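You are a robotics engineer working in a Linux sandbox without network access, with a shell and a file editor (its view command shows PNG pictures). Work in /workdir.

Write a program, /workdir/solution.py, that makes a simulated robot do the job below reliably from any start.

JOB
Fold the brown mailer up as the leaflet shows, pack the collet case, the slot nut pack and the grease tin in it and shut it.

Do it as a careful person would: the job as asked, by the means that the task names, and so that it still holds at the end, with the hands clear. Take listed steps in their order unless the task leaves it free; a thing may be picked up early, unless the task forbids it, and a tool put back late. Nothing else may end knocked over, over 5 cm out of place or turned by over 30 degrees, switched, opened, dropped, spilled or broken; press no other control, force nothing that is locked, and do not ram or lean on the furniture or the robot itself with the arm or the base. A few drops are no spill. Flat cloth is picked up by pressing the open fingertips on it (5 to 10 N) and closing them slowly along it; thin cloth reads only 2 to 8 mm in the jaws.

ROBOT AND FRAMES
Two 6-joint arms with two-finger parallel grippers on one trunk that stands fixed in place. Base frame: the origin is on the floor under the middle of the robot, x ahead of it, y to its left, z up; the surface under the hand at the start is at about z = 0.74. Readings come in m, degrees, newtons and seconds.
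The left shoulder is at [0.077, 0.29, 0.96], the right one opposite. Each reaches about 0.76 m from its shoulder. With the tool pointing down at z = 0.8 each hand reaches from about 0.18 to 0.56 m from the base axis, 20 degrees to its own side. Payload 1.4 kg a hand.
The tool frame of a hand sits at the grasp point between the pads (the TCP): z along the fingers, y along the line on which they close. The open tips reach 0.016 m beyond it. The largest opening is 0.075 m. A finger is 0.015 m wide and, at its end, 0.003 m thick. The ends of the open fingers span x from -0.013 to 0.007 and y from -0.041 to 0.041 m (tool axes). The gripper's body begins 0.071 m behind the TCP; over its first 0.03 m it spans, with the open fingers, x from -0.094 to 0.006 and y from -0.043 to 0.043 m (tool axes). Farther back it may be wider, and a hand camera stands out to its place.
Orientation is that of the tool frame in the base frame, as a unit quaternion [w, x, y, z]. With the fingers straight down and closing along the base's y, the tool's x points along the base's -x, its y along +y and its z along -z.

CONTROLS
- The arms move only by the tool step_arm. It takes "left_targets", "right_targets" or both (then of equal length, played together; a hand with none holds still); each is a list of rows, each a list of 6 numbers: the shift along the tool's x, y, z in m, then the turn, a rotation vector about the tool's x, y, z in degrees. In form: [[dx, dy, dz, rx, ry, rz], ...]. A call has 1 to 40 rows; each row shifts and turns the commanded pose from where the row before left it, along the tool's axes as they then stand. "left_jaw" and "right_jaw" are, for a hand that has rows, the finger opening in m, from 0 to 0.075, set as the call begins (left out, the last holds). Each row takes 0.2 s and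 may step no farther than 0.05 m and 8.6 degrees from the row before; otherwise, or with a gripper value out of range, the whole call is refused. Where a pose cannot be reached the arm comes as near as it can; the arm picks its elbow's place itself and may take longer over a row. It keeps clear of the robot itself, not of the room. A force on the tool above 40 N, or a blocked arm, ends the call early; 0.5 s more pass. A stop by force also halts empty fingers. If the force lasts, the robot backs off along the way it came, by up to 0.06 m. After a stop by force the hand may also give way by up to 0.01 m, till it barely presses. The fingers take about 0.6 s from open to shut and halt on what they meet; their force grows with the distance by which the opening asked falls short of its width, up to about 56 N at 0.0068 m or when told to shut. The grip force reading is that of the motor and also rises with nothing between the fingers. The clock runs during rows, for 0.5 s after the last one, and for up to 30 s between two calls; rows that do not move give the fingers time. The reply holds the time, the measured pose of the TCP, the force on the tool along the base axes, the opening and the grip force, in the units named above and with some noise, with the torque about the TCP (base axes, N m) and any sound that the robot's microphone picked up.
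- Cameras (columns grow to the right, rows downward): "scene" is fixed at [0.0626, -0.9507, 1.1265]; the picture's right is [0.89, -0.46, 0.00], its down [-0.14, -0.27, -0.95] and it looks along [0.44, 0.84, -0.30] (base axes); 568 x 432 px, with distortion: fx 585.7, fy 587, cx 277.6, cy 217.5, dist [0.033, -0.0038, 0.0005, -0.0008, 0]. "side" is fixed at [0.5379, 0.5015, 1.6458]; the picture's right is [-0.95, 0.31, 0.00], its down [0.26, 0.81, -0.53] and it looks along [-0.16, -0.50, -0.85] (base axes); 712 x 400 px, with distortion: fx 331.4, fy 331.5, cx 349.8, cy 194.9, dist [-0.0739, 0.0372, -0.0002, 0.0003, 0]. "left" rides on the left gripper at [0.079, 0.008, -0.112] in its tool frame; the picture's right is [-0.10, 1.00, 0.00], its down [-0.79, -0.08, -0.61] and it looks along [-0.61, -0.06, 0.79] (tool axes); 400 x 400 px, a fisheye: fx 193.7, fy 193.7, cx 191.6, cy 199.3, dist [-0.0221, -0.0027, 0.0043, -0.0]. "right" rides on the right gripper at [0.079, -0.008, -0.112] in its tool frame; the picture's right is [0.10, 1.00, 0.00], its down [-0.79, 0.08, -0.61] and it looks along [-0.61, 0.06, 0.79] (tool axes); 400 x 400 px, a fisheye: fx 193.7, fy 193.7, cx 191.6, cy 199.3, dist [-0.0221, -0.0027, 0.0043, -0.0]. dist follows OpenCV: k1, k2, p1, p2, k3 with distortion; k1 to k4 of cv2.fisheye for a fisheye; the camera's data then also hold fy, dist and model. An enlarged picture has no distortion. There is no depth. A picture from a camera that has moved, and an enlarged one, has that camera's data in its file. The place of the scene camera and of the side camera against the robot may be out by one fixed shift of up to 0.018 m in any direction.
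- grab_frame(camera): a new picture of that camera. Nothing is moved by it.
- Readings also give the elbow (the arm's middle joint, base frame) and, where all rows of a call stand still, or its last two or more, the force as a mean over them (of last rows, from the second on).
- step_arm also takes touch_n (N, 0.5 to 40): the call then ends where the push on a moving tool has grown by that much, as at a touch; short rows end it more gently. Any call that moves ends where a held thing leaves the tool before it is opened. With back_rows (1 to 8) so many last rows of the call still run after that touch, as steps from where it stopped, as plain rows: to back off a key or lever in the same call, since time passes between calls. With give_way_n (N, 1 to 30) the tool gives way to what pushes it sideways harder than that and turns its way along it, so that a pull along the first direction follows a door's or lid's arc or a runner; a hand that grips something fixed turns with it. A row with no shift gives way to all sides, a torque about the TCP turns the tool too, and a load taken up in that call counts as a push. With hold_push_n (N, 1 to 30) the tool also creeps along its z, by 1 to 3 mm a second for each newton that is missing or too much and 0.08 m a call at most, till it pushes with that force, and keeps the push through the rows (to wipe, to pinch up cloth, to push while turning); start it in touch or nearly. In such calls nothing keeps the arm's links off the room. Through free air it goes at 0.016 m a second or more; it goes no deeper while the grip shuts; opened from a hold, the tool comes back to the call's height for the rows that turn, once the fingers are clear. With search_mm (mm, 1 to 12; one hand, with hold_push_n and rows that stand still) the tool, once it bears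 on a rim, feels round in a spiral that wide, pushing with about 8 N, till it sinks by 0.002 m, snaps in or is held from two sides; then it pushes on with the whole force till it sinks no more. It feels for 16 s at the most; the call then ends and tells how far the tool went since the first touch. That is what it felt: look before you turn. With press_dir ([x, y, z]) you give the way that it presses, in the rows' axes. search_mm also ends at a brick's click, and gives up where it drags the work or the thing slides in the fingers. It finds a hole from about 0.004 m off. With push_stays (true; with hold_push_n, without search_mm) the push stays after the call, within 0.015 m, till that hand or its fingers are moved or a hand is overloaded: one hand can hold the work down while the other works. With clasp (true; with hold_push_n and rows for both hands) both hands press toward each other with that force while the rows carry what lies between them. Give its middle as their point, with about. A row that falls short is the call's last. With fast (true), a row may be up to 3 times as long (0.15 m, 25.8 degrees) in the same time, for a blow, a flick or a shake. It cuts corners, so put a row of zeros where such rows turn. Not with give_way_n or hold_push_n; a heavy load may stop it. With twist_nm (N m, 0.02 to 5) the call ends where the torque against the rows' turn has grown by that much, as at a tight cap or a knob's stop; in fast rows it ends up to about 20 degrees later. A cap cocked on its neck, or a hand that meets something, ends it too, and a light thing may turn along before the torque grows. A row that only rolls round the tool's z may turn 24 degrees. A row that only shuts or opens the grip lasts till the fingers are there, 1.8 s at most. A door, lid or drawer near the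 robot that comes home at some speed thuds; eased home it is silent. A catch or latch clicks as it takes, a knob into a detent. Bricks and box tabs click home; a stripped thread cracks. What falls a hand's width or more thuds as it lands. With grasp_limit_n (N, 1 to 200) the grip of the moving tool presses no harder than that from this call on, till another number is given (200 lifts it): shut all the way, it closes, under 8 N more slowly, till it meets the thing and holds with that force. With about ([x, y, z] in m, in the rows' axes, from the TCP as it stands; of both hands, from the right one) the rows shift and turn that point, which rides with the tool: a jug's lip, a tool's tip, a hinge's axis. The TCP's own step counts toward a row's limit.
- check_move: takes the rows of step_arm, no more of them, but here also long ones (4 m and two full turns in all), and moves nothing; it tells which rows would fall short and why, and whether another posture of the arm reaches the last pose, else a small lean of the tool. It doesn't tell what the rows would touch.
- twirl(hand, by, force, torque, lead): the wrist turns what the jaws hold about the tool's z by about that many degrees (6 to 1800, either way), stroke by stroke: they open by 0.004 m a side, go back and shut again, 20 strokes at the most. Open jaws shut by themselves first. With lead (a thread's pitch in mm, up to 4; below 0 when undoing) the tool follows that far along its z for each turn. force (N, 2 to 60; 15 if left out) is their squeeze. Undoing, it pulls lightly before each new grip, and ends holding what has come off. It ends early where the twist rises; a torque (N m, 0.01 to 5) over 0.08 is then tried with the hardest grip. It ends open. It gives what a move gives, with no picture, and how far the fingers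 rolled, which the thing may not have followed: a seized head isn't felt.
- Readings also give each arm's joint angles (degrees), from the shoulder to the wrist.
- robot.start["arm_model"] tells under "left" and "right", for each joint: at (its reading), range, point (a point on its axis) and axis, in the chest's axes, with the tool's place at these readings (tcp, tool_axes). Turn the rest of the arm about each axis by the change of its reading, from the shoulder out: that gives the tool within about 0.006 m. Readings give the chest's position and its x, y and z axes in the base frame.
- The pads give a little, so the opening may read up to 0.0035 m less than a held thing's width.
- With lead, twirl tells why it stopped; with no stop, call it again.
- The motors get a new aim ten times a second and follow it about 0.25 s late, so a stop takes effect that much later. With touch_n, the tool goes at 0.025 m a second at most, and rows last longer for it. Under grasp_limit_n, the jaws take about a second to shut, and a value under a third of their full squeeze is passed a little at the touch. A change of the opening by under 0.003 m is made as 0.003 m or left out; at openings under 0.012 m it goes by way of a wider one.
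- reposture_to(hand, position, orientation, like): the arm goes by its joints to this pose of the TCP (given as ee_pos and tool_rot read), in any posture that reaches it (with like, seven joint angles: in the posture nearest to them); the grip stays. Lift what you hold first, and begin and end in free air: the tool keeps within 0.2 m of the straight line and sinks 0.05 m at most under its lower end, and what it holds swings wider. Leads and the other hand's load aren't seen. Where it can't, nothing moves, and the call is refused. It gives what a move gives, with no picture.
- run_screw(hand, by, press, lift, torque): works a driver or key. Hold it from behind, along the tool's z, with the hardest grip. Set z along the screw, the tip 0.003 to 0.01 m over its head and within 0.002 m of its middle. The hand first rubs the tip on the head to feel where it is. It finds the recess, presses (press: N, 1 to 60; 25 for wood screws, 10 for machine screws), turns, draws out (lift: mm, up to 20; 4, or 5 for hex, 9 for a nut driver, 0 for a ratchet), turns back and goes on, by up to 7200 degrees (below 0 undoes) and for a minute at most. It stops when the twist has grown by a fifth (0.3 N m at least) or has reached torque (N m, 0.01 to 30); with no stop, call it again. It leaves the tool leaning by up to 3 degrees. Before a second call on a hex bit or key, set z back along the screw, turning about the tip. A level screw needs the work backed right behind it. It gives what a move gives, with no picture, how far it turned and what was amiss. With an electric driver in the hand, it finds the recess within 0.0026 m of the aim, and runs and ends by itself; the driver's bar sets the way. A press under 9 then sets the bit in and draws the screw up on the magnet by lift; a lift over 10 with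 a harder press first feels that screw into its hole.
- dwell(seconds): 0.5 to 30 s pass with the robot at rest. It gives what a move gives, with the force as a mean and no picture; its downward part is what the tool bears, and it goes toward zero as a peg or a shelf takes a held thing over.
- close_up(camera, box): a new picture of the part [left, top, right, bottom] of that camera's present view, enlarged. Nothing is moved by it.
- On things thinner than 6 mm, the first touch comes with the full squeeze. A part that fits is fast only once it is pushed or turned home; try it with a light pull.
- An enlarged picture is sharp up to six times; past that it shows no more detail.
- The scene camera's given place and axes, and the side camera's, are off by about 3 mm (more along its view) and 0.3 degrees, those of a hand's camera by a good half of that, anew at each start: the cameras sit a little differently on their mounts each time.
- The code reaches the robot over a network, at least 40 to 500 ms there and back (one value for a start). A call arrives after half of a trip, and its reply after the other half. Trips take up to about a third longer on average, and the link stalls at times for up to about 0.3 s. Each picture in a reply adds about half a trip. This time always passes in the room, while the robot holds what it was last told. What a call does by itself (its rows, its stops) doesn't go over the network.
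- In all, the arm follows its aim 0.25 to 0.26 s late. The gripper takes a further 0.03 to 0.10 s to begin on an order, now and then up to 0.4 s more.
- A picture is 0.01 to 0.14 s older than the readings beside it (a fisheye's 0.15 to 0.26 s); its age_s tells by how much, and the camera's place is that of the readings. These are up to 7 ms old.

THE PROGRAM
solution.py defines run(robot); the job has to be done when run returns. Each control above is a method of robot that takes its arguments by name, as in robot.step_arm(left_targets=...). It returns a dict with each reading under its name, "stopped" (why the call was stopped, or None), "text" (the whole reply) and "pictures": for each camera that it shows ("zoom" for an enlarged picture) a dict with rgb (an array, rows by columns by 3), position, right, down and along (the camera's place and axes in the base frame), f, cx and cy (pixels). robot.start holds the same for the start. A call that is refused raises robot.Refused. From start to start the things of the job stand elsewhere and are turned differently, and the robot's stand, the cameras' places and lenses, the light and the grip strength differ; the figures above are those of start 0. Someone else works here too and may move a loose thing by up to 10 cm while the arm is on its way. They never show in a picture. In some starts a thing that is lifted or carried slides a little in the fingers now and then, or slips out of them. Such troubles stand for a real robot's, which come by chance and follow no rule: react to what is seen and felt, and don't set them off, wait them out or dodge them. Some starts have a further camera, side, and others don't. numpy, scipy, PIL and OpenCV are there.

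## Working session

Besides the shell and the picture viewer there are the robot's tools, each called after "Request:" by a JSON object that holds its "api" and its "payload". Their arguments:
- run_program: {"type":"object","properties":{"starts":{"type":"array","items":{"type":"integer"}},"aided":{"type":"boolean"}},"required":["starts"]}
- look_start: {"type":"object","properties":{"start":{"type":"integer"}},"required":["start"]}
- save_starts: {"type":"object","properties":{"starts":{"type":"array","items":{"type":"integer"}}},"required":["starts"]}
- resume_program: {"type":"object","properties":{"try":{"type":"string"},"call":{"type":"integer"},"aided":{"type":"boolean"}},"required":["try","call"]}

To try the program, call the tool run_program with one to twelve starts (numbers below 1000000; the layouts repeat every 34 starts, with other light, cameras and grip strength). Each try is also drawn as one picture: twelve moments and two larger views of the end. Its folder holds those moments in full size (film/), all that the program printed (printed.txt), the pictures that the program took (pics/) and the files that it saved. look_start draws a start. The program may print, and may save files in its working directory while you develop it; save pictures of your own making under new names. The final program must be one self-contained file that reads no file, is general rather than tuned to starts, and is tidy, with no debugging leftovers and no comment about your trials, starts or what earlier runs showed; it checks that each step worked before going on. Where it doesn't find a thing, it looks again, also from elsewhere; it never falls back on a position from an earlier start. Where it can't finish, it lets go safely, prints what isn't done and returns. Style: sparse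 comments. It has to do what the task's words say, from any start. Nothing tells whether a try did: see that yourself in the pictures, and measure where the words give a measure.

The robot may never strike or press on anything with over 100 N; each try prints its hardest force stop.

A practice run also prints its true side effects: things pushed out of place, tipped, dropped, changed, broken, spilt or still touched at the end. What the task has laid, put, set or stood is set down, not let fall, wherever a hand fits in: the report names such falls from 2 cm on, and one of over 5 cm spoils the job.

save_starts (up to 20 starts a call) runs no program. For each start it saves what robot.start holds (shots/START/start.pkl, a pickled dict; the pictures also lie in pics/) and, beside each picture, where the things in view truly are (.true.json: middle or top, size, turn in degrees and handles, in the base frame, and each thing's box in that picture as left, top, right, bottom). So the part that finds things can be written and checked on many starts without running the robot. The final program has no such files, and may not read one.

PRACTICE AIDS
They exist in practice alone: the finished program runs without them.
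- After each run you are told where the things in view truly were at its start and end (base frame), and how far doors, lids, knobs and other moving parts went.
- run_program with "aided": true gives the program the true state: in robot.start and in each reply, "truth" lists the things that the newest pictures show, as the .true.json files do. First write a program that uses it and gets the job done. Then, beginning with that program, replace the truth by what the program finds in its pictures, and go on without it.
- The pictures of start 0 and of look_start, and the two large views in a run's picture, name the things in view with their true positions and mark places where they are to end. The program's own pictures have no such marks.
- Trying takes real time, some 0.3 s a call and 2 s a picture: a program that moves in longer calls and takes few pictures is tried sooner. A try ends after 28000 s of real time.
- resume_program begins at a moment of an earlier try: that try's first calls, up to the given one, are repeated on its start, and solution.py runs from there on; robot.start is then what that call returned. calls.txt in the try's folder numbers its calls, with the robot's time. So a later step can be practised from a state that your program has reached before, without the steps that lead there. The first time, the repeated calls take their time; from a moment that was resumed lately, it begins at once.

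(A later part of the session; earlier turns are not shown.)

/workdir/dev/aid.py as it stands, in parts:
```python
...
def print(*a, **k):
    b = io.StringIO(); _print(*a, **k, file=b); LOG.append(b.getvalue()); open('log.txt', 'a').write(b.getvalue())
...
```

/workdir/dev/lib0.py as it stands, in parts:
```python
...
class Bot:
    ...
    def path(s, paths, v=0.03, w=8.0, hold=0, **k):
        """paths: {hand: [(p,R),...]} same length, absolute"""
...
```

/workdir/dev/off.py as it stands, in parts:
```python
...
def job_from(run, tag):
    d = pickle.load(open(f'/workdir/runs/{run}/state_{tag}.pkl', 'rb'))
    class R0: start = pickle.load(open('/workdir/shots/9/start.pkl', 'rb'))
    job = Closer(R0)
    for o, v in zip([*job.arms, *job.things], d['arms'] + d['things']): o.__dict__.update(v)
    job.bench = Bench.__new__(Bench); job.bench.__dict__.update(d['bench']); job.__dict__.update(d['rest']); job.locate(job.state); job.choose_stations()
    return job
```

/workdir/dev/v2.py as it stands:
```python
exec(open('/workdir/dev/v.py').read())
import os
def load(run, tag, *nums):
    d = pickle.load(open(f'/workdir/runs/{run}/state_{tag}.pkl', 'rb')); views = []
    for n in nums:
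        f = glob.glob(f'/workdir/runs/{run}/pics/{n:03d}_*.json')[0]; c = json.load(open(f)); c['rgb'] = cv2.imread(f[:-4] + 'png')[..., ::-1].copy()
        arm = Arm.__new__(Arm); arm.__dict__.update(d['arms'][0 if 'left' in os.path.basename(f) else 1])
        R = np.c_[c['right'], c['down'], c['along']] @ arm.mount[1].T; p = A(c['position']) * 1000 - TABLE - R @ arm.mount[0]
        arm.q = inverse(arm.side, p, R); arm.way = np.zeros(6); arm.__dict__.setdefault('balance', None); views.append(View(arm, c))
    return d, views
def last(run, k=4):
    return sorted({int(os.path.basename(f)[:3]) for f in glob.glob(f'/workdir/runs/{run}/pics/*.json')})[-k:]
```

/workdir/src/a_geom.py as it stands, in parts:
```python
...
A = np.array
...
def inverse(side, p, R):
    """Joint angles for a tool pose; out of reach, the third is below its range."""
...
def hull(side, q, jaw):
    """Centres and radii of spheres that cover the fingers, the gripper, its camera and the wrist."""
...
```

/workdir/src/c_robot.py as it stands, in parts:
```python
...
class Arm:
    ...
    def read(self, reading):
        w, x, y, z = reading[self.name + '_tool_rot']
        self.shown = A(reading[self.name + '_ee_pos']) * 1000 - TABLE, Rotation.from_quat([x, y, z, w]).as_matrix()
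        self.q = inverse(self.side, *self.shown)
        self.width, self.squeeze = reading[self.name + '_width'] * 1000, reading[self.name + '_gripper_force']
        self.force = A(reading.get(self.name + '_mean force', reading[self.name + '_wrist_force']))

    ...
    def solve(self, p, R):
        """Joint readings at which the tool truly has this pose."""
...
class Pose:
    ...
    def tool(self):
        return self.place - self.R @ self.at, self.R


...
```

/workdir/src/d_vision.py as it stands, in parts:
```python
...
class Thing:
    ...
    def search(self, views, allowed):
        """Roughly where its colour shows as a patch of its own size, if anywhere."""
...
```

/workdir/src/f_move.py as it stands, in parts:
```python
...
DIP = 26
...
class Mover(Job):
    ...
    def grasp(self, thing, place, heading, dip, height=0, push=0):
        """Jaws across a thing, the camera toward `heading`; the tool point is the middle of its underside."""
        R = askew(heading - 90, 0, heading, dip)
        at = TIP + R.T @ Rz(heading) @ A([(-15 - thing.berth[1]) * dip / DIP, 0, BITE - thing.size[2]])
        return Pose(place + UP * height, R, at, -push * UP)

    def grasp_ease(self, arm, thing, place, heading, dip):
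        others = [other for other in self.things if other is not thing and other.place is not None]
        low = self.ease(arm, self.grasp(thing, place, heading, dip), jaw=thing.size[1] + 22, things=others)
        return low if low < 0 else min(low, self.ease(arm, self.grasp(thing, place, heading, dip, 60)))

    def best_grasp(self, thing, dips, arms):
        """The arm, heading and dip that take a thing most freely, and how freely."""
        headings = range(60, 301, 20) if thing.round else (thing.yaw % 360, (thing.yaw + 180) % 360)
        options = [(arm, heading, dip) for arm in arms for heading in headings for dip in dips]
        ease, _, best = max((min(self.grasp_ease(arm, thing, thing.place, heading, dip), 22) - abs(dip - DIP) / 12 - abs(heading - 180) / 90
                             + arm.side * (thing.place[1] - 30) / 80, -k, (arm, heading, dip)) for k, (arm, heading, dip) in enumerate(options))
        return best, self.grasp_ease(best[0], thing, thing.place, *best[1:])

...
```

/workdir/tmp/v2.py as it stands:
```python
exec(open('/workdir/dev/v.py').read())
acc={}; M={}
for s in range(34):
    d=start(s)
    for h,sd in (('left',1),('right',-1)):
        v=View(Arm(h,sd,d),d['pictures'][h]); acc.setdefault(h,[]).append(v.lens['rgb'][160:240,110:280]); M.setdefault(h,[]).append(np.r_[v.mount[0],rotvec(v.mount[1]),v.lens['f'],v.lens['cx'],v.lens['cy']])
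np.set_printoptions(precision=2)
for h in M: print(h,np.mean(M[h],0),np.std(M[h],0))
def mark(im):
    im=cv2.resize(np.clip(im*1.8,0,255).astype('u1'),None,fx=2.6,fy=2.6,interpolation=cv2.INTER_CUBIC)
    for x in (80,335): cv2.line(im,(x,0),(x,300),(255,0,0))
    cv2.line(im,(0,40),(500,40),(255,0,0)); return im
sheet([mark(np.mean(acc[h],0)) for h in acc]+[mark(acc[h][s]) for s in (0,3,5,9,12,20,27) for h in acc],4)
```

```bash
cd /workdir && cat dev/q.sh; grep -n "out of reach" runs/113_start124/log.txt | cut -c1-260 | head -8; echo; grep -n "out of reach" runs/113_start127/log.txt | cut -c1-260 | head -5; cat dev/aid.py; sed -n '/^def hull/,/^def /p' src/a_geom.py
```

```text
#!/bin/bash
# q.sh RUN_startN AFTER_PATTERN LINES
awk "/$2/{f=1} f" /workdir/runs/$1/log.txt | sed 's/ t0 */ /; s/  */ /g; s/\[ /[/g; s/(the readings.*//' | grep -v "${4:-^xxx}" | cut -c1-${W:-135} | head -${3:-30}



# ---------------------------------------------------------------- practice aids
import pickle, json, time
np.set_printoptions(precision=1, suppress=True, linewidth=200)
SHORT = {'front wall': 'front', 'back wall': 'back', 'lid': 'lid', 'tuck flap': 'tuck'}
for _w, _e in (('left', 'L'), ('right', 'R')):
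    SHORT.update({f'{_w} front ear': 'front ear' + _e, f'{_w} back ear': 'back ear' + _e, f'{_w} lid wing': 'wing' + _e,
                  f'{_w} outer wall': 'outer' + _e, f'{_w} wall top': 'top' + _e, f'{_w} inner wall': 'inner' + _e})
def true_state(reading):
    th = {t['name']: t for t in reading.get('truth', [])}; m = th.get('brown mailer')
    ang = {SHORT[n[13:]]: t['now'] for n, t in th.items() if 'now' in t and n[13:] in SHORT}
    if m is None: return None, None, ang, th
    c = A(m['centre']) * 1000 - TABLE; yaw = m['yaw']; fr = panel_frames(ang); num = 0
    for n, t in th.items():
        k = SHORT.get(n[13:])
        if k and 'pivot' in t and k[:3] in ('out', 'top') and (k[0] == 'o' or 'outer' + k[-1] in ang):
            R, s = fr[k]; l = R @ [*PANELS[k][1], 0] + s; d = A(t['pivot']) * 1000 - TABLE - c
            num += complex(d[0], d[1]) * complex(l[0], l[1]).conjugate()
    if abs(num) > 1e4: yaw = yaw + np.clip(wrap(np.degrees(np.angle(num)) - yaw), -.5, .5)
    B = Rz(yaw); loc = lambda n, k: (A(th['brown mailer ' + n][k]) * 1000 - TABLE - A([c[0], c[1], 0])) @ B
    for w, sg in (('back', 1), ('front', -1)):
        for e in ('left', 'right'):
            if w not in ang and f'brown mailer {e} {w} ear' in th:
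                a = A(th[f'brown mailer {e} {w} ear']['axis']) @ B * (1 if e == 'left' else -1); ang[w] = np.degrees(np.arctan2(a[2] * sg, a[1]))
    for e in ('left', 'right'):
        if f'brown mailer {e} lid wing' in th:
            a = A(th[f'brown mailer {e} lid wing']['axis']) @ B * (1 if e == 'left' else -1); tot = np.degrees(np.arctan2(a[2], a[1]))
            if 'back' in ang and 'lid' not in ang: ang['lid'] = wrap(tot - ang['back'])
            if 'lid' in ang and 'back' not in ang: ang['back'] = wrap(tot - ang['lid'])
    return c, yaw, dict(sorted(ang.items(), key=lambda i: NAMES.index(i[0]))), th
def tell(job, tag='', arm=None, at=TIP, last={}):
    c, yaw, ang, th = true_state(job.rig.reading); s = ''
    if arm is not None: s = f' at {job.local(arm, A(at, float)).round().astype(int)} F {(-arm.force @ job.axes * [arm.side, 1, 1]).round().astype(int)} w{arm.width:.1f}'
    print(f'[{job.rig.n}] {tag}{s} |', '' if c is None else f'{c[0]:.0f},{c[1]:.0f} y{yaw:.1f} t{th["brown mailer"]["tilt"]}',
          ' '.join(f"{k.replace('front ear', 'fe').replace('back ear', 'be')}={v:.0f}" for k, v in ang.items() if abs(v - last.get(k, 0)) > 1.2)); last.update({k: v for k, v in ang.items() if abs(v - last.get(k, 0)) > 1.2})
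def see(job):
    c, yaw, ang, th = true_state(job.rig.reading)
    if c is not None: job.centre, job.axes = A([c[0], c[1], 0]), Rz(yaw)
    job.angles.update(ang)
    for t in job.things:
        if t.name in th: t.place, t.yaw = (A(th[t.name]['centre']) * 1000 - TABLE) * [1, 1, 0], th[t.name]['yaw']
def where(job):
    c, yaw, ang, th = true_state(job.rig.reading); c, B = (job.centre, job.axes) if c is None else (c * [1, 1, 0], Rz(yaw))
    return {t.name[:4]: ((((A(th[t.name]['centre']) * 1000 - TABLE) - c) @ B).round().astype(int).tolist(), th[t.name]['tilt']) for t in job.things if t.name in th}
_call = Rig.call
def _counted(self, control, **k):
    r = _call(self, control, **k); self.n += 1
    if r.get('stopped'): print(f'  [{self.n}] stopped:', r['stopped'][:110])
    odd = [l for l in r.get('text', '').split('\n') if l.strip() and not l.startswith(('t:', 'left_', 'right_', 'chest', 'left joints allow', 'right joints allow', 'truth', 'stops so far'))]
    if odd and control not in ('close_up', 'grab_frame') and not r.get('stopped'): print(f'  [{self.n}] text:', ' / '.join(odd).replace('out of reach, approached as far as the arm can', 'short')[:200])
    snd = [l for l in r.get('text', '').split('\n') if re.search('click|sound|thud|hear', l)]
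    if snd and r.get('stopped'): print(f'  [{self.n}] SOUND', snd[0][:100])
    self.bad += bool(r.get('stopped') or 'out of reach' in r.get('text', ''))
    if self.bad > 14: raise SystemExit
    return r
Rig.call = _counted; Rig.n = 0; Rig.bad = 0
def snap(job, cam='scene', P=(0, 30, 50), half=170, name=None):
    c = job.cams.get(cam) or job.cams['scene']; cam = cam if cam in job.cams else 'scene'
    d = (job.centre + job.axes @ A(P, float) + TABLE) / 1000 - c['position']; z = d @ c['along']
    x = d @ c['right'] / z * c['f'] + c['cx']; y = d @ c['down'] / z * c['f'] + c['cy']; r = half / 1000 / z * c['f']; H, W = c['rgb'].shape[:2]
    im = job.rig.call('close_up', camera=cam, box=[int(max(0, x - r)), int(max(0, y - r * .75)), int(min(W, x + r)), int(min(H, y + r * .75))])['pictures']['zoom']['rgb']
    job.snaps.append(cv2.putText(cv2.resize(im, (480, 360), interpolation=cv2.INTER_AREA), f'{job.rig.n} {name or ""}', (4, 16), 0, .55, (255, 255, 0), 1))
    S = job.snaps + [job.snaps[0] * 0] * (-len(job.snaps) % 3)
    cv2.imwrite('snaps.png', np.vstack([np.hstack(S[i:i + 3]) for i in range(0, len(S), 3)])[..., ::-1])
def save(job, tag):
    d = dict(arms=[a.__dict__ for a in job.arms], things=[t.__dict__ for t in job.things], bench=job.bench.__dict__, n=job.rig.n, cams=job.cams,
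             rest={k: v for k, v in job.__dict__.items() if k in ('state', 'work_area', 'gauge', 'slips')})
    pickle.dump(d, open(f'state_{tag}.pkl', 'wb')); print(f'== saved {tag} at call {job.rig.n} t={job.rig.reading["t"]:.0f}')
def begin(robot, run=None, tag=None):
    st = robot.start
    if run: robot.start = pickle.load(open('/workdir/shots/9/start.pkl', 'rb'))
    job = Closer(robot); job.snaps = []; job.gauge = np.zeros(3); job.cams = {k: v for k, v in st.get('pictures', {}).items() if k in ('scene', 'side')}
    if run:
        d = pickle.load(open(f'/workdir/runs/{run}/state_{tag}.pkl', 'rb')); job.rig.n = d['n']; job.cams = d['cams']; job.rig.reading = robot.start = st
        for o, v in zip([*job.arms, *job.things], d['arms'] + d['things']): o.__dict__.update(v)
        for a, v in zip(job.arms, d['arms']): a.balance = v.get('balance')
        job.bench = Bench.__new__(Bench); job.bench.__dict__.update(d['bench']); job.__dict__.update(d['rest']); job.locate(job.state); job.choose_stations()
        if 'left_ee_pos' in st:
            for a in job.arms: a.read(st)
    return job
def compare(job, tag='seen'):
    c, yaw, ang, th = true_state(job.rig.reading)
    if c is None: return print(f'[{job.rig.n}] {tag}', job.state[:3], {k: round(v) for k, v in job.angles.items() if abs(v) > 3})
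    e = job.state[:3] - (*c[:2], yaw); e[2] = wrap(e[2])
    print(f'[{job.rig.n}] {tag} {job.state[:3]} err {e}', ' '.join(f"{k.replace('front ear', 'fe').replace('back ear', 'be')}={v:.0f}/{job.angles[k]:.0f}" for k, v in ang.items() if abs(v - job.angles[k]) > 3))
def spy(cls, name, after):
    f = getattr(cls, name)
    def g(self, *a, **k):
        r = f(self, *a, **k); after(self, r, *a); return r
    setattr(cls, name, g)
def _found(job, r, t, arm=None):
    th = true_state(job.rig.reading)[3]
    if arm and t.name in th: print(f'[{job.rig.n}] {t.name[:6]} {t.place[:2]} err {t.place[:2] - A(th[t.name]["centre"][:2]) * 1000} {0 if t.round else wrap(2 * (t.yaw - th[t.name]["yaw"])) / 2:.0f}')
spy(Job, 'inspect', lambda job, r, *a: compare(job)); spy(Mover, 'find', _found)
spy(Mover, 'drag', lambda job, r, c, d, p: tell(job, f'drag {c[0][:, :2].round().astype(int).tolist()} {d} {p[0]} -> {p[-1]}'))
def zoom(job, arm, P, half, size=720):
    c = job.rig.call('grab_frame', camera=arm.name)['pictures'][arm.name]
    d = (job.centre + job.axes @ A(P, float) + TABLE) / 1000 - c['position']; x, y, z = d @ c['right'], d @ c['down'], d @ c['along']
    r = np.hypot(x, y); th = np.arctan2(r, z); u, v = c['cx'] + c['f'] * th * x / r, c['cy'] + c['f'] * th * y / r; h = half / 1000 / np.linalg.norm(d) * c['f']
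    im = job.rig.call('close_up', camera=arm.name, box=[int(max(0, u - h)), int(max(0, v - h)), int(min(400, u + h)), int(min(400, v + h))])['pictures']['zoom']
    job.zooms = getattr(job, 'zooms', []) + [cv2.resize(im['rgb'], (size, size))]; cv2.imwrite('zooms.png', np.hstack(job.zooms)[..., ::-1]); return im
STAGES = dict(s='survey', a='arrange', f='fold_front', b='fold_back', e='fold_ears', w='fold_sides', p='pack', z='shut')
def play(robot, stages='safbewpz', run=None, tag=None, fresh=True):
    import traceback
    job = begin(robot, run, tag)
    try:
        if run and fresh:
            for a in job.arms: a.reset(); a.adrift = True
            job.inspect()
        for k in stages:
            getattr(job, STAGES[k])()
            if k == 's': compare(job); job.choose_stations(); print('stations', *(s.goal for s in job.stations))
            save(job, k)
    except Exception as e:
        print('FAILED', repr(e), [(f.name, f.lineno) for f in traceback.extract_tb(e.__traceback__)][1:]); tell(job)
    except SystemExit: print('too many stops')
    sys.stdout.flush(); open('log.txt', 'w').write(''.join(LOG)); _print(''.join(LOG[-3:])[-400:])
    return job
import sys, builtins, io
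LOG = []; _print = builtins.print
def print(*a, **k):
    b = io.StringIO(); _print(*a, **k, file=b); LOG.append(b.getvalue()); open('log.txt', 'a').write(b.getvalue())
def follow(job, base={}):
    c, yaw, ang, th = true_state(job.rig.reading); now = A([c[0], c[1], yaw]); base.setdefault('d', job.state[:3] - now)
    job.locate(np.r_[now + base['d'], job.state[3:]])
def fine(job, arm, tag):
    ang = true_state(job.rig.reading)[2]; e = END[arm.side]; o, t, i = (ang.get(k + e, np.nan) for k in SIDE)
    u = -93.2 - 53.1 * cos(o) - 6.8 * cos(o + t) - 54.4 * cos(o + t + i); z = 1.5 + 53.1 * sin(o) + 6.8 * sin(o + t) + 54.4 * sin(o + t + i)
    print(f'[{job.rig.n}] {tag} at {job.local(arm).round().astype(int)} Fz{-arm.force[2]:.0f} w{arm.width:.1f} g{job.rig.reading[arm.name + "_gripper_force"]} | {o} {t} {i} tab {u:.2f} {z:.2f} f{ang.get("front", 0):.0f} b{ang.get("back", 0):.0f}')
def verbose(lo=0, hi=9999, pics=True):
    c0 = Rig.call
    def c(self, control, **k):
        r = c0(self, control, **k)
        if control not in ('grab_frame', 'close_up') and lo <= self.n <= hi:
            print(self.n, control[:4], [len(v) for v in k.values() if isinstance(v, list)], *(f'{a.name[0]} F{a.force.round().astype(int)} p{a.point().round().astype(int)} q{a.q.round().astype(int)}' for a in self.arms if a.name + '_targets' in k or r['stopped']))
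        if pics and control == 'step_arm' and (r['stopped'] or 'leant' in r['text']):
            ims = []
            for cam in ('scene', 'side'):
                with suppress(Exception): ims.append(cv2.resize(self.robot.grab_frame(camera=cam)['pictures'][cam]['rgb'], (640, 440)))
            cv2.imwrite(f'stop{self.n}.png', np.hstack(ims)[..., ::-1])
            if lo <= self.n <= hi: raise SystemExit
        return r
    Rig.call = c
def hull(side, q, jaw):
    """Centres and radii of spheres that cover the fingers, the gripper, its camera and the wrist."""
    p, R, points, axes = forward(side, q)
    half = A([(0, jaw / 2, 10, 8), (-18, jaw / 2 + 4, -8, 10), (-45, jaw / 2 + 5, -26, 12), (-82, 34, -62, 22), (-10, 32, -70, 18)])
    hand = np.vstack([half, half * (1, -1, 1, 1), (81, 8 * side, -122, 26), (-44, 0, -125, 36)])
    wrist = points[4], points[4] + side * axes[4] * 80, points[3], (2 * points[3] + points[2]) / 3
    return np.vstack([p + hand[:, :3] @ R.T, wrist]), np.r_[hand[:, 3], 42, 52, 48, 36]


def lean(toward, tilt, camera):
```

```bash
cd /workdir && sed -n 60,100p src/d_vision.py; cat src/i_close.py
```

```text
        t, k = np.minimum(np.arctan2(r, p[..., 2]), 1.3), self.lens['dist']
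        scale = t * np.polyval([*k[::-1], 1], t * t) / r
        return p[..., :2] * scale[..., None] * (self.lens['f'], self.lens['fy']) + (self.lens['cx'], self.lens['cy'])

    def sample(self, image, pixels):
        return map_coordinates(image.astype('f4'), (pixels[..., 1], pixels[..., 0]), order=1)

    def stencil(self, polygons):
        mask = np.zeros(self.card.shape, 'u1')
        for polygon in polygons:
            cv2.fillPoly(mask, [(polygon * 16).astype('i4')], 1, shift=4)
        return mask

    def overlap(self, image, polygons):
        return image[self.stencil(polygons) > 0].sum()


RIMS = [trace(PANELS[name][3], 7) for name in NAMES]
OWNER = np.repeat(np.arange(len(NAMES)), [len(rim) for rim in RIMS])
CUTS = np.cumsum([len(rim) for rim in RIMS])[:-1]
RIM = np.vstack(RIMS)
# Corners, the thumb notch and the tabs give no clean edge.
CLEAN = (RIM[:, 4] > 0) & ~((abs(RIM[:, 0]) < 14) & (RIM[:, 1] < -100)) & ~((abs(RIM[:, 0]) > 203) & (abs(abs(RIM[:, 1]) - 27.5) < 14))
FACES = A([np.c_[RIM[:, :2] - RIM[:, 2:4] * inset, np.full(len(RIM), z)] for inset, z in ((0, HALF), (0, -HALF), (3, 0))])


def rims(state):
    """Points round every panel (both faces, and a little inside) for x, y, yaw and the crease angles."""
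    turns, shifts = map(A, zip(*panel_frames(dict(zip(CREASES, state[3:]))).values()))
    return (np.einsum('nij,knj->kni', turns[OWNER], FACES) + shifts[OWNER]) @ Rz(state[2]).T + (*state[:2], 0)


def panels(pixels):
    return np.split(pixels[0], CUTS) + np.split(pixels[1], CUTS)


def find_edges(view, pixels, reach):
    """Rim points on the silhouette, their normals, and how far out along these the card meets green."""
    along = np.roll(pixels[0], -1, 0) - pixels[0]
    normal = along[:, ::-1] * (1, -1) / (np.linalg.norm(along, axis=1)[:, None] + 1e-9)
    depth = (pixels * normal).sum(2)


# ---------------------------------------------------------------- shutting
ACROSS = aim(Rz(15) @ Ry(22) @ ALONG, A([0, -1, 0]))
# Tuck flap, push on it, draw along it.
FLAP_BEND = ((2, 3, 0), (12, 6.2, .8), (25, 6.5, .8), (40, 6.5, .5), (70, 6.2, 0), (82, 5.7, .6))
# Lid, tuck flap, push on the flap, push on the lid.
FLAP_IN = ((52, 86, 5.7, 3), (53, 102, 6, 4.5), (54, 118, 6.2, 5.5), (62, 116, 5.8, 6.5), (68, 110, 5.6, 6.5), (72, 105, 5.4, 6.5))


class Closer(Packer):
    def both(self, pose, *stages, **options):
        return self.rig.lines({arm: [pose(arm, *stage) for stage in stages] for arm in self.arms}, **options)

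    def on_lid(self, arm, lid, push=0., gap=0, draw=0., along=50, u=30):
        """Fingertips on the outside of the lid."""
        return self.on_panel(arm, 'lid', {'back': 90, 'lid': lid}, (u, 107 + along, -4 - gap), lean(165, 42, 175), CORNER, A([0, draw, push]), True)

    def on_flap(self, lid, tuck, push=0., gap=0, draw=0.):
        """The left fingertips on the outside of the tuck flap, as square to it as the wrist allows."""
        R = Rx(np.clip(lid + tuck - 90, -22, 42)) @ lean(180, np.interp(tuck, (0, 50), (36, 24)), 180)
        return self.on_panel(self.left, 'tuck', {'back': 90, 'lid': lid, 'tuck': tuck}, (-35, 246, -2.5 - gap + .5 * push), R, CORNER, A([0, draw, push]), True)

    def shim(self, arm, out=0, height=0, push=0):
        """Shut fingers laid across the top of a side wall, under the wing."""
        return self.at(arm, (-85 - out, -40, 59.5 + height), ACROSS, TIP - UP * 9, -push * UP)

    def approach_flap(self, lid, tuck):
        self.rig.swing({self.left: self.at(self.left, (-150, -10, 190), lean(172, 40, 180), CORNER)}, {self.left: 0})
        self.rig.move(self.left, self.on_flap(38, tuck / 2, 0, 22), self.on_flap(lid, tuck), speed=60, rest=0)

    def raise_lid(self):
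        """Lift a lid whose flap has stayed outside, with a finger under the flap, and bend the flap anew."""
        rig, (L, R), lid, tuck = self.rig, self.arms, self.angles['lid'], min(self.angles['tuck'], 60)

        def pose(lid, push=0., gap=0, out=0):
            return self.on_panel(L, 'tuck', {'back': 90, 'lid': lid, 'tuck': tuck}, (-40 - out, 243, 6 + gap), ACROSS, TIP - UP * 9, -push * UP, True)

        self.travel({L: pose(lid, 0, 6, 90), R: self.shim(R, 60, 30)}, {L: 0, R: 0})
        rig.move(R, self.shim(R, 12, 8), self.shim(R, 12), self.shim(R, 12, 0, 10), speed=30)
        rig.move(L, pose(lid, 0, 6), *(pose(a, 1) for a in np.linspace(lid, min(lid, 64), 2)), speed=60)
        tell(self, 'raised', L)
        rig.move(L, pose(66, 0, 4), pose(66, 0, 8, 100), speed=60)
        tell(self, 'off', L)
        self.approach_flap(50, tuck - 8)
        rig.move(L, *(self.on_flap(51, *stage) for stage in ((60, 2), (76, 4), (100, 5.5, 0, 1), (125, 5.5, 0, 1.5))), speed=35)
        tell(self, 'bent', L, CORNER)
        rig.wait(8)
        rig.move(L, self.on_flap(51, 105, 3), self.on_flap(51, 84, 1.5), speed=35)
        tell(self, 'bent', L, CORNER)
        rig.move(R, self.shim(R, 12), self.shim(R, 14, 4), self.shim(R, 50, 10), speed=40)

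    def tuck_wings(self):
        """Each hand pinches a wing, turns it in and tips the lid, which comes to rest on the right fingers."""
        rig, (L, R), back, start = self.rig, self.arms, self.angles['back'], self.angles['lid']

        def pose(arm, lid, wing, draw=0, out=0, aside=0, skew=54):
            way, wing = A([cos(skew), -sin(skew), 0]), max(wing, min(self.angles['wing' + END[arm.side]], 80))
            pose = self.on_panel(arm, 'wingL', {'back': back, 'lid': lid, 'wingL': wing}, (-108, 180, -aside) - unit((1, -1, 0)) * out, aim(way, A([0, -1, 0])))
            pose.push += self.axes @ Rx(lid) @ A([0, -.9, -.6]) * draw
            return pose

        def let_go(arm):
            rig.move(arm, pose(arm, 40, 87), jaw=18, rest=3)
            rig.move(arm, pose(arm, 39, 87, 0, 30, 0, 58), pose(arm, 25, 80, 0, 45, 50, 62), speed=60)

        self.travel({arm: pose(arm, start, 0, 0, 60) for arm in self.arms}, {arm: 36 for arm in self.arms})
        self.both(pose, (start, 0), speed=60)
        for arm in self.arms:
            rig.settle(arm)
        self.both(pose, (start, 0), jaws={arm: 0 for arm in self.arms}, rest=4)
        tell(self, 'pinched', L)
        tell(self, 'pinched', R)
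        self.both(pose, (min(start, 3), 30), (3, 60), (6, 91, .6), speed=60)
        tell(self, 'over', L)
        for arm in self.arms:
            self.still_pinched(arm)
        self.both(pose, (14, 91, 1), (41, 91, 1), speed=40)
        tell(self, 'tipped', L)
        rig.wait(4)
        rig.lines({R: [pose(R, 41, 90, 2)], L: [pose(L, 40, 88)]}, speed=40)
        let_go(L)
        self.approach_flap(38, 0)
        rig.lines({R: [pose(R, 41, 88)], L: [self.on_flap(41, 2, 1.8)]}, speed=25)
        let_go(R)
        tell(self, 'off', L, CORNER)
        rig.swing({R: self.shim(R, 70, 40)}, {R: 0})
        rig.move(R, self.shim(R, 30, 4), speed=60)
        rig.settle(R)
        rig.move(R, self.shim(R, 0, 3), self.shim(R), self.shim(R, 0, 0, 6), speed=30)
        tell(self, 'shim', R, TIP - UP * 9)

    def bend_flap(self):
        """Bend the flap while the lid rests on the right fingers, then draw these out."""
        rig, (L, R) = self.rig, self.arms
        for tuck, push, draw in FLAP_BEND:
            rig.move(L, self.on_flap(51, tuck, push, 0, draw), speed=35)
        rig.move(R, self.shim(R), self.shim(R, 5, 3), self.shim(R, 50, 10), speed=40)
        tell(self, 'unshim', L, CORNER)

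    def press_home(self, share):
        """Hold the flap bent in while the other hand presses the lid down."""
        rig, (L, R) = self.rig, self.arms
        rig.swing({R: self.at(R, (-150, 40, 125), lean(165, 42, 175), CORNER)})
        rig.move(R, self.on_lid(R, 50, 0, 20), self.on_lid(R, 50), speed=60)
        for lid, tuck, push, press in FLAP_IN:
            rig.lines({L: [self.on_flap(lid, tuck, push * share)], R: [self.on_lid(R, lid, press * share, 0, 1)]}, speed=30)
            tell(self, f'{lid} {tuck}', L, CORNER)
        rig.move(L, self.on_flap(72, 103), self.on_flap(66, 100, 0, 25), self.on_flap(60, 90, 0, 60), speed=40)
        tell(self, 'off', R, CORNER)
        for step in ((80, 8), (90, 12), (90, 20)):
            rig.move(R, self.on_lid(R, *step), speed=30)
            tell(self, f'{step}', R, CORNER)
        rig.wait(8)
        rig.move(R, self.on_lid(R, 90), self.on_lid(R, 90, 0, 50), speed=30)
        tell(self, 'off')

    def shut(self):
        def reached(*angles):
            expected.update(zip(('lid', 'tuck', 'wingL', 'wingR'), angles))

        def step():
            again = self.angles['lid'] > 35
            if again:
                reached((55, 15), (self.angles['tuck'], 10), (87, 4), (87, 4))
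                self.raise_lid()
            else:
                self.square_box()
                reached((20, 15), (0, 6), (50, 20), (50, 20))
                self.tuck_wings()
                reached((50, 15), (40, 20), (87, 4), (87, 4))
                self.bend_flap()
            reached((60, 20), (50, 20), (87, 4), (87, 4))
            self.press_home(.75 if again else 1)
            reached((90, 8), (90, 20), (90, 0), (90, 0))

        expected = {}
        self.attempt('shutting the lid', step, expected, lambda: self.stand(78, 'lid') and self.stand(65, 'tuck'), 4)
```

```bash
cd /workdir && grep -n "body" runs/113_start124/log.txt | cut -c1-260 | head -5; echo; grep -n -B4 "body" runs/113_start127/log.txt | cut -c1-230 | head -24; ls runs/113_start127/pics | tail -40 | tr '\n' ' '; grep -n "saved\|down at" runs/113_start127/log.txt | cut -c1-120
```

```text
225:  [590] text: right hand short: row 3 (row 3: the arm would meet the robot's body; short by 0.004 m and 0.0 degrees)
228:  [603] text: right hand short: row 1 (row 1: the arm would meet the robot's body; short by 0.005 m and 0.0 degrees)
231:  [616] text: right hand short: row 3 (row 3: the arm would meet the robot's body; short by 0.006 m and 0.0 degrees)
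234:  [629] text: right hand short: row 1 (row 1: the arm would meet the robot's body; short by 0.006 m and 1.0 degrees)
237:  [642] text: right hand short: row 1 (row 1: the arm would meet the robot's body; short by 0.004 m and 0.0 degrees)

107-[355] collet [ 220.  -343.5] err [-2.   4.5] 1
108-[365] collet [ 239.  -345.5] err [-1.   2.5] 0
109-[368] seen [393.4  35.3 -89.9] err [-1.6  3.3  0.1] 
110-[371] collet [ 240.  -342.5] err [0.  5.5] 1
111:  [376] text: right hand short: row 4 (row 4: the arm would meet the robot's body; short by 0.003 m and 0.0 degrees)
415_right.json 415_right.png 417_left.json 417_left.png 418_right.json 418_right.png 421_right.json 421_right.png 430_right.json 430_right.png 435_right.json 435_right.png 449_left.json 449_left.png 450_right.json 450_right.png 454_right.json 454_right.png 466_right.json 466_right.png 468_left.json 468_left.png 469_right.json 469_right.png 472_right.json 472_right.png 492_left.json 492_left.png 493_right.json 493_right.png 496_left.json 496_left.png 516_left.json 516_left.png 517_right.json 517_right.png 562_left.json 562_left.png 563_right.json 563_right.png 4:== saved s at call 40 t=68
19:== saved a at call 102 t=173
29:== saved f at call 130 t=250
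41:== saved b at call 164 t=335
64:== saved e at call 219 t=497
80:[265] down at [-95   2   4] F [  0   1 -11] w2.9 | 378,68 y-89.6 t0 
106:== saved w at call 352 t=732
114:[393] down at [-51  -4   4] F [-1  1 -3] w41.4 | 395,32 y-90.0 t0 back=89
121:[434] down at [47 -8  3] F [ 1  2 -5] w37.4 | 395,32 y-90.0 t0 
125:[457] down at [ -4 -16  -1] F [-1 -1  0] w39.9 | 395,32 y-90.0 t0 
128:== saved p at call 463 t=920
148:== saved z at call 507 t=1026
```

```bash
cd /workdir && cat dev/off.py | head -30; sed -n 222,228p runs/113_start124/log.txt | cut -c1-200; grep -n "^37[2-6]\|^ *37[2-6]" runs/113_start127/calls.txt | cut -c1-300
```

```text
exec(open('/workdir/dev/v2.py').read())
def tell(*a, **k): pass
class FakeRig(Rig):
    def __init__(s): pass
def job_from(run, tag):
    d = pickle.load(open(f'/workdir/runs/{run}/state_{tag}.pkl', 'rb'))
    class R0: start = pickle.load(open('/workdir/shots/9/start.pkl', 'rb'))
    job = Closer(R0)
    for o, v in zip([*job.arms, *job.things], d['arms'] + d['things']): o.__dict__.update(v)
    job.bench = Bench.__new__(Bench); job.bench.__dict__.update(d['bench']); job.__dict__.update(d['rest']); job.locate(job.state); job.choose_stations()
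    return job
[586] seen [392.1  37.5 -90.3] err [-3.9  6.5  0. ] back=89/86 lid=0/4
== saved w at call 586 t=1142
[589] collet [ 293.5 -327.5] err [-3.5  4.5] 0
  [590] text: right hand short: row 3 (row 3: the arm would meet the robot's body; short by 0.004 m and 0.0 degrees)
[593] collet [ 294.  -326.5] err [-3.   5.5] 1
[598] collet [ 293.5 -327.5] err [-3.5  4.5] 0
  [603] text: right hand short: row 1 (row 1: the arm would meet the robot's body; short by 0.005 m and 0.0 degrees)
372:372 767.6 s step_arm
373:373 768.7 s step_arm
374:374 769.7 s step_arm
375:375 770.7 s step_arm
376:376 772.1 s step_arm
```

```bash
cd /workdir && cat > tmp/g1.py <<'E'
exec(open('/workdir/dev/off.py').read())
for run,pl in (('113_start124',(293.5,-327.5)),('113_start127',(240,-342.5))):
    job=job_from(run,'w'); t=job.things[0]; t.place=A([*pl,0.])
    (arm,h,d),e=job.best_grasp(t,(DIP,),job.arms)
    print(run,arm.name,h,d,e,'fix',arm.fix[:12].round(1))
    for height in (60,28,0):
        pose=job.grasp(t,t.place,h,d,height)
        for name,q in (('true',inverse(arm.side,*pose.tool())),('cmd',arm.solve(*pose.tool()))):
            c,r=hull(arm.side,q,64); x,_,z=c.T
            pl_=np.hypot(np.maximum(x-150,0),np.maximum(abs(z-130)-35,0))-r
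            k=pl_[:-4].argmin()
            print(' ',height,name,k,c[k].round(),pl_[k].round(1),'wrist',pl_[-4:].round(), q.round())
E
python3 tmp/g1.py
```

```text
113_start124 right 218.0 26 7.929270956430685 fix [ 0.1  0.2  0.2 -1.2 -1.6 -0.2  0.2  0.9  2.4 -0.1 -0.9 -0.2]
  60 true 10 [ 184. -423.  158.] 7.9 wrist [ 92. 155. 131. 176.] [-17.  -8. 150.  22.  69. -52.]
  60 cmd 10 [ 187. -427.  162.] 11.2 wrist [ 98. 160. 136. 179.] [-17.  -6. 148.  23.  70. -53.]
  28 true 10 [ 184. -423.  126.] 7.9 wrist [ 74. 140. 104. 157.] [-17.  -0. 154.  11.  69. -52.]
  28 cmd 10 [ 187. -427.  130.] 10.9 wrist [ 80. 145. 109. 160.] [-17.   1. 152.  13.  70. -53.]
  0 true 10 [ 184. -423.   98.] 7.9 wrist [ 64. 130.  81. 141.] [-17.   8. 156.   1.  69. -52.]
  0 cmd 10 [ 187. -427.  102.] 10.5 wrist [ 69. 136.  87. 143.] [-17.   8. 154.   3.  70. -53.]
113_start127 right 160.0 26 -26.0 fix [-0.9  0.3  0.3 -1.3 -3.6  2.  -0.  -2.   1.9 -0.6 -1.1  0.3]
  60 true 10 [ 101. -300.  158.] -26.0 wrist [ 54. 113. 106. 160.] [-11. -31. 165.  20.  94.   8.]
  60 cmd 10 [ 102. -305.  161.] -26.0 wrist [ 58. 117. 109. 163.] [ -9. -30. 164.  21.  98.   7.]
  28 true 10 [ 101. -300.  126.] -26.0 wrist [ 27.  91.  74. 145.] [-11. -22. 170.   6.  94.   8.]
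  28 cmd 10 [ 102. -305.  129.] -26.0 wrist [ 30.  95.  77. 147.] [ -9. -20. 169.   7.  98.   7.]
  0 true 10 [ 101. -300.   98.] -26.0 wrist [  7.  76.  46. 132.] [-11.  -8. 174. -11.  94.   8.]
  0 cmd 10 [ 101. -304.  100.] -26.0 wrist [ 11.  80.  48. 133.] [ -9.  -7. 173. -10.  98.   7.]
```

```bash
cd /workdir && sed -n 106,128p runs/113_start127/log.txt | cut -c1-200; grep -h "left the tool" runs/1[01]*/log.txt | wc -l; grep -l "left the tool" runs/*/log.txt | tr '\n' ' '
```

```text
== saved w at call 352 t=732
[355] collet [ 220.  -343.5] err [-2.   4.5] 1
[365] collet [ 239.  -345.5] err [-1.   2.5] 0
[368] seen [393.4  35.3 -89.9] err [-1.6  3.3  0.1] 
[371] collet [ 240.  -342.5] err [0.  5.5] 1
  [376] text: right hand short: row 4 (row 4: the arm would meet the robot's body; short by 0.003 m and 0.0 degrees)
[379] collet [ 239.5 -342.5] err [-0.5  5.5] 0
[384] collet [ 240. -343.] err [0. 5.] 1
[393] down at [-51  -4   4] F [-1  1 -3] w41.4 | 395,32 y-90.0 t0 back=89
[399] seen [393.3  36.  -89.8] err [-1.7  4.   0.2] 
[399] {'coll': ([51, -4, 13], 0), 'slot': ([238, -142, 11], 0), 'grea': ([-248, -157, 9], 0)} | 395,32 y-90.0 t0 
[402] slot n [ 251.5 -202.5] err [-1.5  3.5] 1
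[414] slot n [ 242. -228.] err [-0.  3.] 0
[417] seen [393.9  35.4 -90. ] err [-1.1  3.4 -0. ] 
[420] slot n [ 241. -228.] err [-1.  3.] 0
[434] down at [47 -8  3] F [ 1  2 -5] w37.4 | 395,32 y-90.0 t0 
[440] seen [393.5  35.4 -89.9] err [-1.5  3.4  0.1] 
[440] {'coll': ([51, -4, 13], 0), 'slot': ([-46, -5, 14], 0), 'grea': ([-248, -157, 9], 0)} | 395,32 y-90.0 t0 
[443] grease [235.  285.5] err [-3.   5.5] 0
[457] down at [ -4 -16  -1] F [-1 -1  0] w39.9 | 395,32 y-90.0 t0 
[463] seen [394.   35.2 -90. ] err [-1.   3.2  0. ] topR=82/78
[463] {'coll': ([51, -4, 13], 0), 'slot': ([-55, -3, 14], 0), 'grea': ([-196, -127, 9], 0)} | 395,32 y-90.0 t0 
== saved p at call 463 t=920
8
runs/073_start9/log.txt runs/074_start8/log.txt runs/076_start40/log.txt runs/076_start73/log.txt runs/076_start79/log.txt runs/082_start41/log.txt runs/087_start41/log.txt runs/090_start41/log.txt runs/093_start68/log.txt runs/093_start69/log.txt runs/093_start72/log.txt runs/101_start85/log.txt runs/113_start107/log.txt runs/113_start130/log.txt runs/113_start133/log.txt runs/125_start124/log.txt runs/130_start124/log.txt runs/131_start124/log.txt 
```

```bash
cd /workdir && cat > tmp/g1.py <<'E'
exec(open('/workdir/dev/off.py').read())
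job=job_from('113_start127','w'); t=job.things[0]; t.place=A([240,-342.5,0.]); arm=job.right
for h in (215,250,145):
    print(h, job.grasp_ease(arm,t,t.place,h,DIP))
    for height in (28,0):
        pose=job.grasp(t,t.place,h,DIP,height)
        q=arm.solve(*pose.tool())
        c,r=hull(arm.side,q,64); x,_,z=c.T
        pl_=np.hypot(np.maximum(x-150,0),np.maximum(abs(z-130)-35,0))-r
        k=pl_[:-4].argmin()
        print(' ',height,k,c[k].round(),pl_[k].round(1),'wrist',pl_[-4:].round(), c[-4:].round().tolist(), q.round())
E
python3 tmp/g1.py; grep -h -B1 "robot's body" runs/1[01]*/log.txt runs/09*/log.txt | cut -c1-150 | sort | uniq | head -30
```

```text
215 -26.0
  28 10 [ 129. -437.  132.] -26.0 wrist [ 34.  90.  86. 154.] [[202.0, -370.0, 221.0], [273.0, -405.0, 236.0], [189.0, -363.0, 293.0], [138.0, -339.0, 355.0]] [-26. -10. 162.  17.  71. -61.]
  0 10 [ 128. -437.  104.] -26.0 wrist [ 16.  77.  59. 137.] [[202.0, -370.0, 192.0], [272.0, -404.0, 208.0], [189.0, -363.0, 265.0], [151.0, -345.0, 338.0]] [-26.  -0. 164.   5.  71. -61.]
250 21.822856876263813
  28 10 [ 204. -484.  131.] 27.8 wrist [ 53. 103. 106. 159.] [[227.0, -389.0, 220.0], [297.0, -426.0, 212.0], [234.0, -392.0, 294.0], [185.0, -366.0, 357.0]] [ -28.    2.  150.   33.   68. -102.]
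  0 10 [ 203. -484.  102.] 27.4 wrist [ 39.  96.  83. 142.] [[227.0, -388.0, 192.0], [297.0, -426.0, 184.0], [233.0, -392.0, 266.0], [194.0, -371.0, 337.0]] [ -28.   10.  153.   24.   68. -102.]
145 -26.0
  28 10 [ 117. -270.  127.] -26.0 wrist [ 34. 100.  79. 150.] [[202.0, -309.0, 221.0], [276.0, -314.0, 250.0], [175.0, -308.0, 290.0], [116.0, -304.0, 351.0]] [ -4. -18. 167.   9. 106.  26.]
  0 10 [ 116. -270.   98.] -26.0 wrist [ 16.  86.  51. 134.] [[201.0, -309.0, 192.0], [276.0, -314.0, 222.0], [174.0, -307.0, 261.0], [134.0, -305.0, 335.0]] [ -4.  -6. 171.  -6. 106.  26.]
  [240] text: right hand short: row 1 (row 1: the arm would meet the robot's body; short by 0.023 m and 4.0 degrees)
  [257] text: right hand short: row 1 (row 1: the arm would meet the robot's body; short by 0.021 m and 4.0 degrees)
  [265] text: right hand short: row 1 (row 1: the arm would meet the robot's body; short by 0.008 m and 1.0 degrees)
  [265] text: right hand short: row 1 (row 1: the arm would meet the robot's body; short by 0.015 m and 3.0 degrees)
  [265] text: right hand short: row 1 (row 1: the arm would meet the robot's body; short by 0.023 m and 4.0 degrees)
  [267] text: right hand short: row 1 (row 1: the arm would meet the robot's body; short by 0.013 m and 2.0 degrees)
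  [274] text: right hand short: row 1 (row 1: the arm would meet the robot's body; short by 0.016 m and 3.0 degrees)
  [279] text: right hand short: row 1 (row 1: the arm would meet the robot's body; short by 0.021 m and 4.0 degrees)
  [284] text: right hand short: row 1 (row 1: the arm would meet the robot's body; short by 0.02 m and 4.0 degrees)
  [285] text: right hand short: row 1 (row 1: the arm would meet the robot's body; short by 0.005 m and 1.0 degrees)
  [288] text: right hand short: row 1 (row 1: the arm would meet the robot's body; short by 0.013 m and 2.0 degrees)
  [316] text: right hand short: row 1 (row 1: the arm would meet the robot's body; short by 0.022 m and 4.0 degrees)
  [328] text: right hand short: row 1 (row 1: the arm would meet the robot's body; short by 0.016 m and 3.0 degrees)
  [328] text: right hand short: row 1 (row 1: the arm would meet the robot's body; short by 0.022 m and 4.0 degrees)
  [349] text: left hand short: row 5 (row 5: the arm would meet the robot's body; short by 0.029 m and 4.0 degrees)
  [349] text: right hand short: row 1 (row 1: the arm would meet the robot's body; short by 0.022 m and 4.0 degrees)
  [357] text: left hand short: row 2 (row 2: the arm would meet the robot's body; short by 0.009 m and 2.0 degrees)
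  [358] text: left hand short: row 19 (row 19: the arm would meet the robot's body; short by 0.005 m and 1.0 degrees)
  [359] text: left hand short: row 19 (row 19: the arm would meet the robot's body; short by 0.004 m and 1.0 degrees)
  [361] text: left hand short: row 1 (row 1: the arm would meet the robot's body; short by 0.004 m and 1.0 degrees) / heard: click, click
  [364] text: right hand short: row 1 (row 1: the arm would meet the robot's body; short by 0.012 m and 2.0 degrees)
  [365] text: left hand short: row 1 (row 1: the arm would meet the robot's body; short by 0.022 m and 4.0 degrees) / heard: click, click
  [368] text: right hand short: row 1 (row 1: the arm would meet the robot's body; short by 0.019 m and 3.0 degrees)
  [369] text: right hand short: row 2 (row 2: the arm would meet the robot's body; short by 0.009 m and 2.0 degrees)
  [376] text: right hand short: row 4 (row 4: the arm would meet the robot's body; short by 0.003 m and 0.0 degrees)
  [377] text: right hand short: row 1 (row 1: the arm would meet the robot's body; short by 0.009 m and 2.0 degrees)
  [378] text: right hand short: row 1 (row 1: the arm would meet the robot's body; short by 0.017 m and 3.0 degrees)
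  [381] text: right hand short: row 1 (row 1: the arm would meet the robot's body; short by 0.02 m and 4.0 degrees)
  [397] text: right hand short: row 2 (row 2: the arm would meet the robot's body; short by 0.005 m and 0.0 degrees)
  [402] text: right hand short: row 1 (row 1: the arm would meet the robot's body; short by 0.018 m and 3.0 degrees)
```

```bash
cd /workdir && ls runs/113_start127 | head -30; cat runs/113_start127/printed.txt | tail -20 | cut -c1-400
```

```text
calls.txt
film
film.png
log.txt
pics
printed.txt
solution.py
state_a.pkl
state_b.pkl
state_e.pkl
state_f.pkl
state_p.pkl
state_s.pkl
state_w.pkl
state_z.pkl
[504] off | 400,33 y-91.2 t0 
[507] seen [399.5  37.7 -90.5] err [-0.5  4.7  0.4] lid=91/82 topL=81/78 topR=82/78 innerR=97/100
== saved z at call 507 t=1026
```

```bash
cd /workdir && cat > tmp/j1.py <<'E'
import glob,re,pickle,numpy as np,sys
sys.path.insert(0,'dev')
for f in sorted(glob.glob('runs/*/log.txt')):
    run=f.split('/')[1]
    if run[:3] not in ('076','093','101','113','103','107','110'): continue
    L=open(f).read().split('\n'); last={}; out=[]
    pos=None
    for l in L:
        m=re.match(r'\[(\d+)\] (collet|slot n|grease) \[\s*(-?[\d.]+)\s+(-?[\d.]+)\s*\]',l)
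        if m:
            n,k,p=int(m[1]),m[2],np.array([float(m[3]),float(m[4])])
            if k in last and n-last[k][0]<=7 and np.linalg.norm(p-last[k][1])>15: out.append(f'{k}@{n} jump {np.linalg.norm(p-last[k][1]):.0f} (dn {n-last[k][0]})')
            last[k]=(n,p)
        if 'left the tool' in l: out.append('slip'+re.search(r'\[\d+\]',l)[0])
        if l.startswith('good') or ' good ' in l: out.append('g')
    print(run,*out)
E
python3 tmp/j1.py | awk 'NF>2'
```

```text
076_start40 g slip[308]
076_start73 g slip[288]Traceback (most recent call last):
  File "/workdir/tmp/j1.py", line 14, in <module>
    if 'left the tool' in l: out.append('slip'+re.search(r'\[\d+\]',l)[0])
                                               ~~~~~~~~~~~~~~~~~~~~~~~^^^
TypeError: 'NoneType' object is not subscriptable
```

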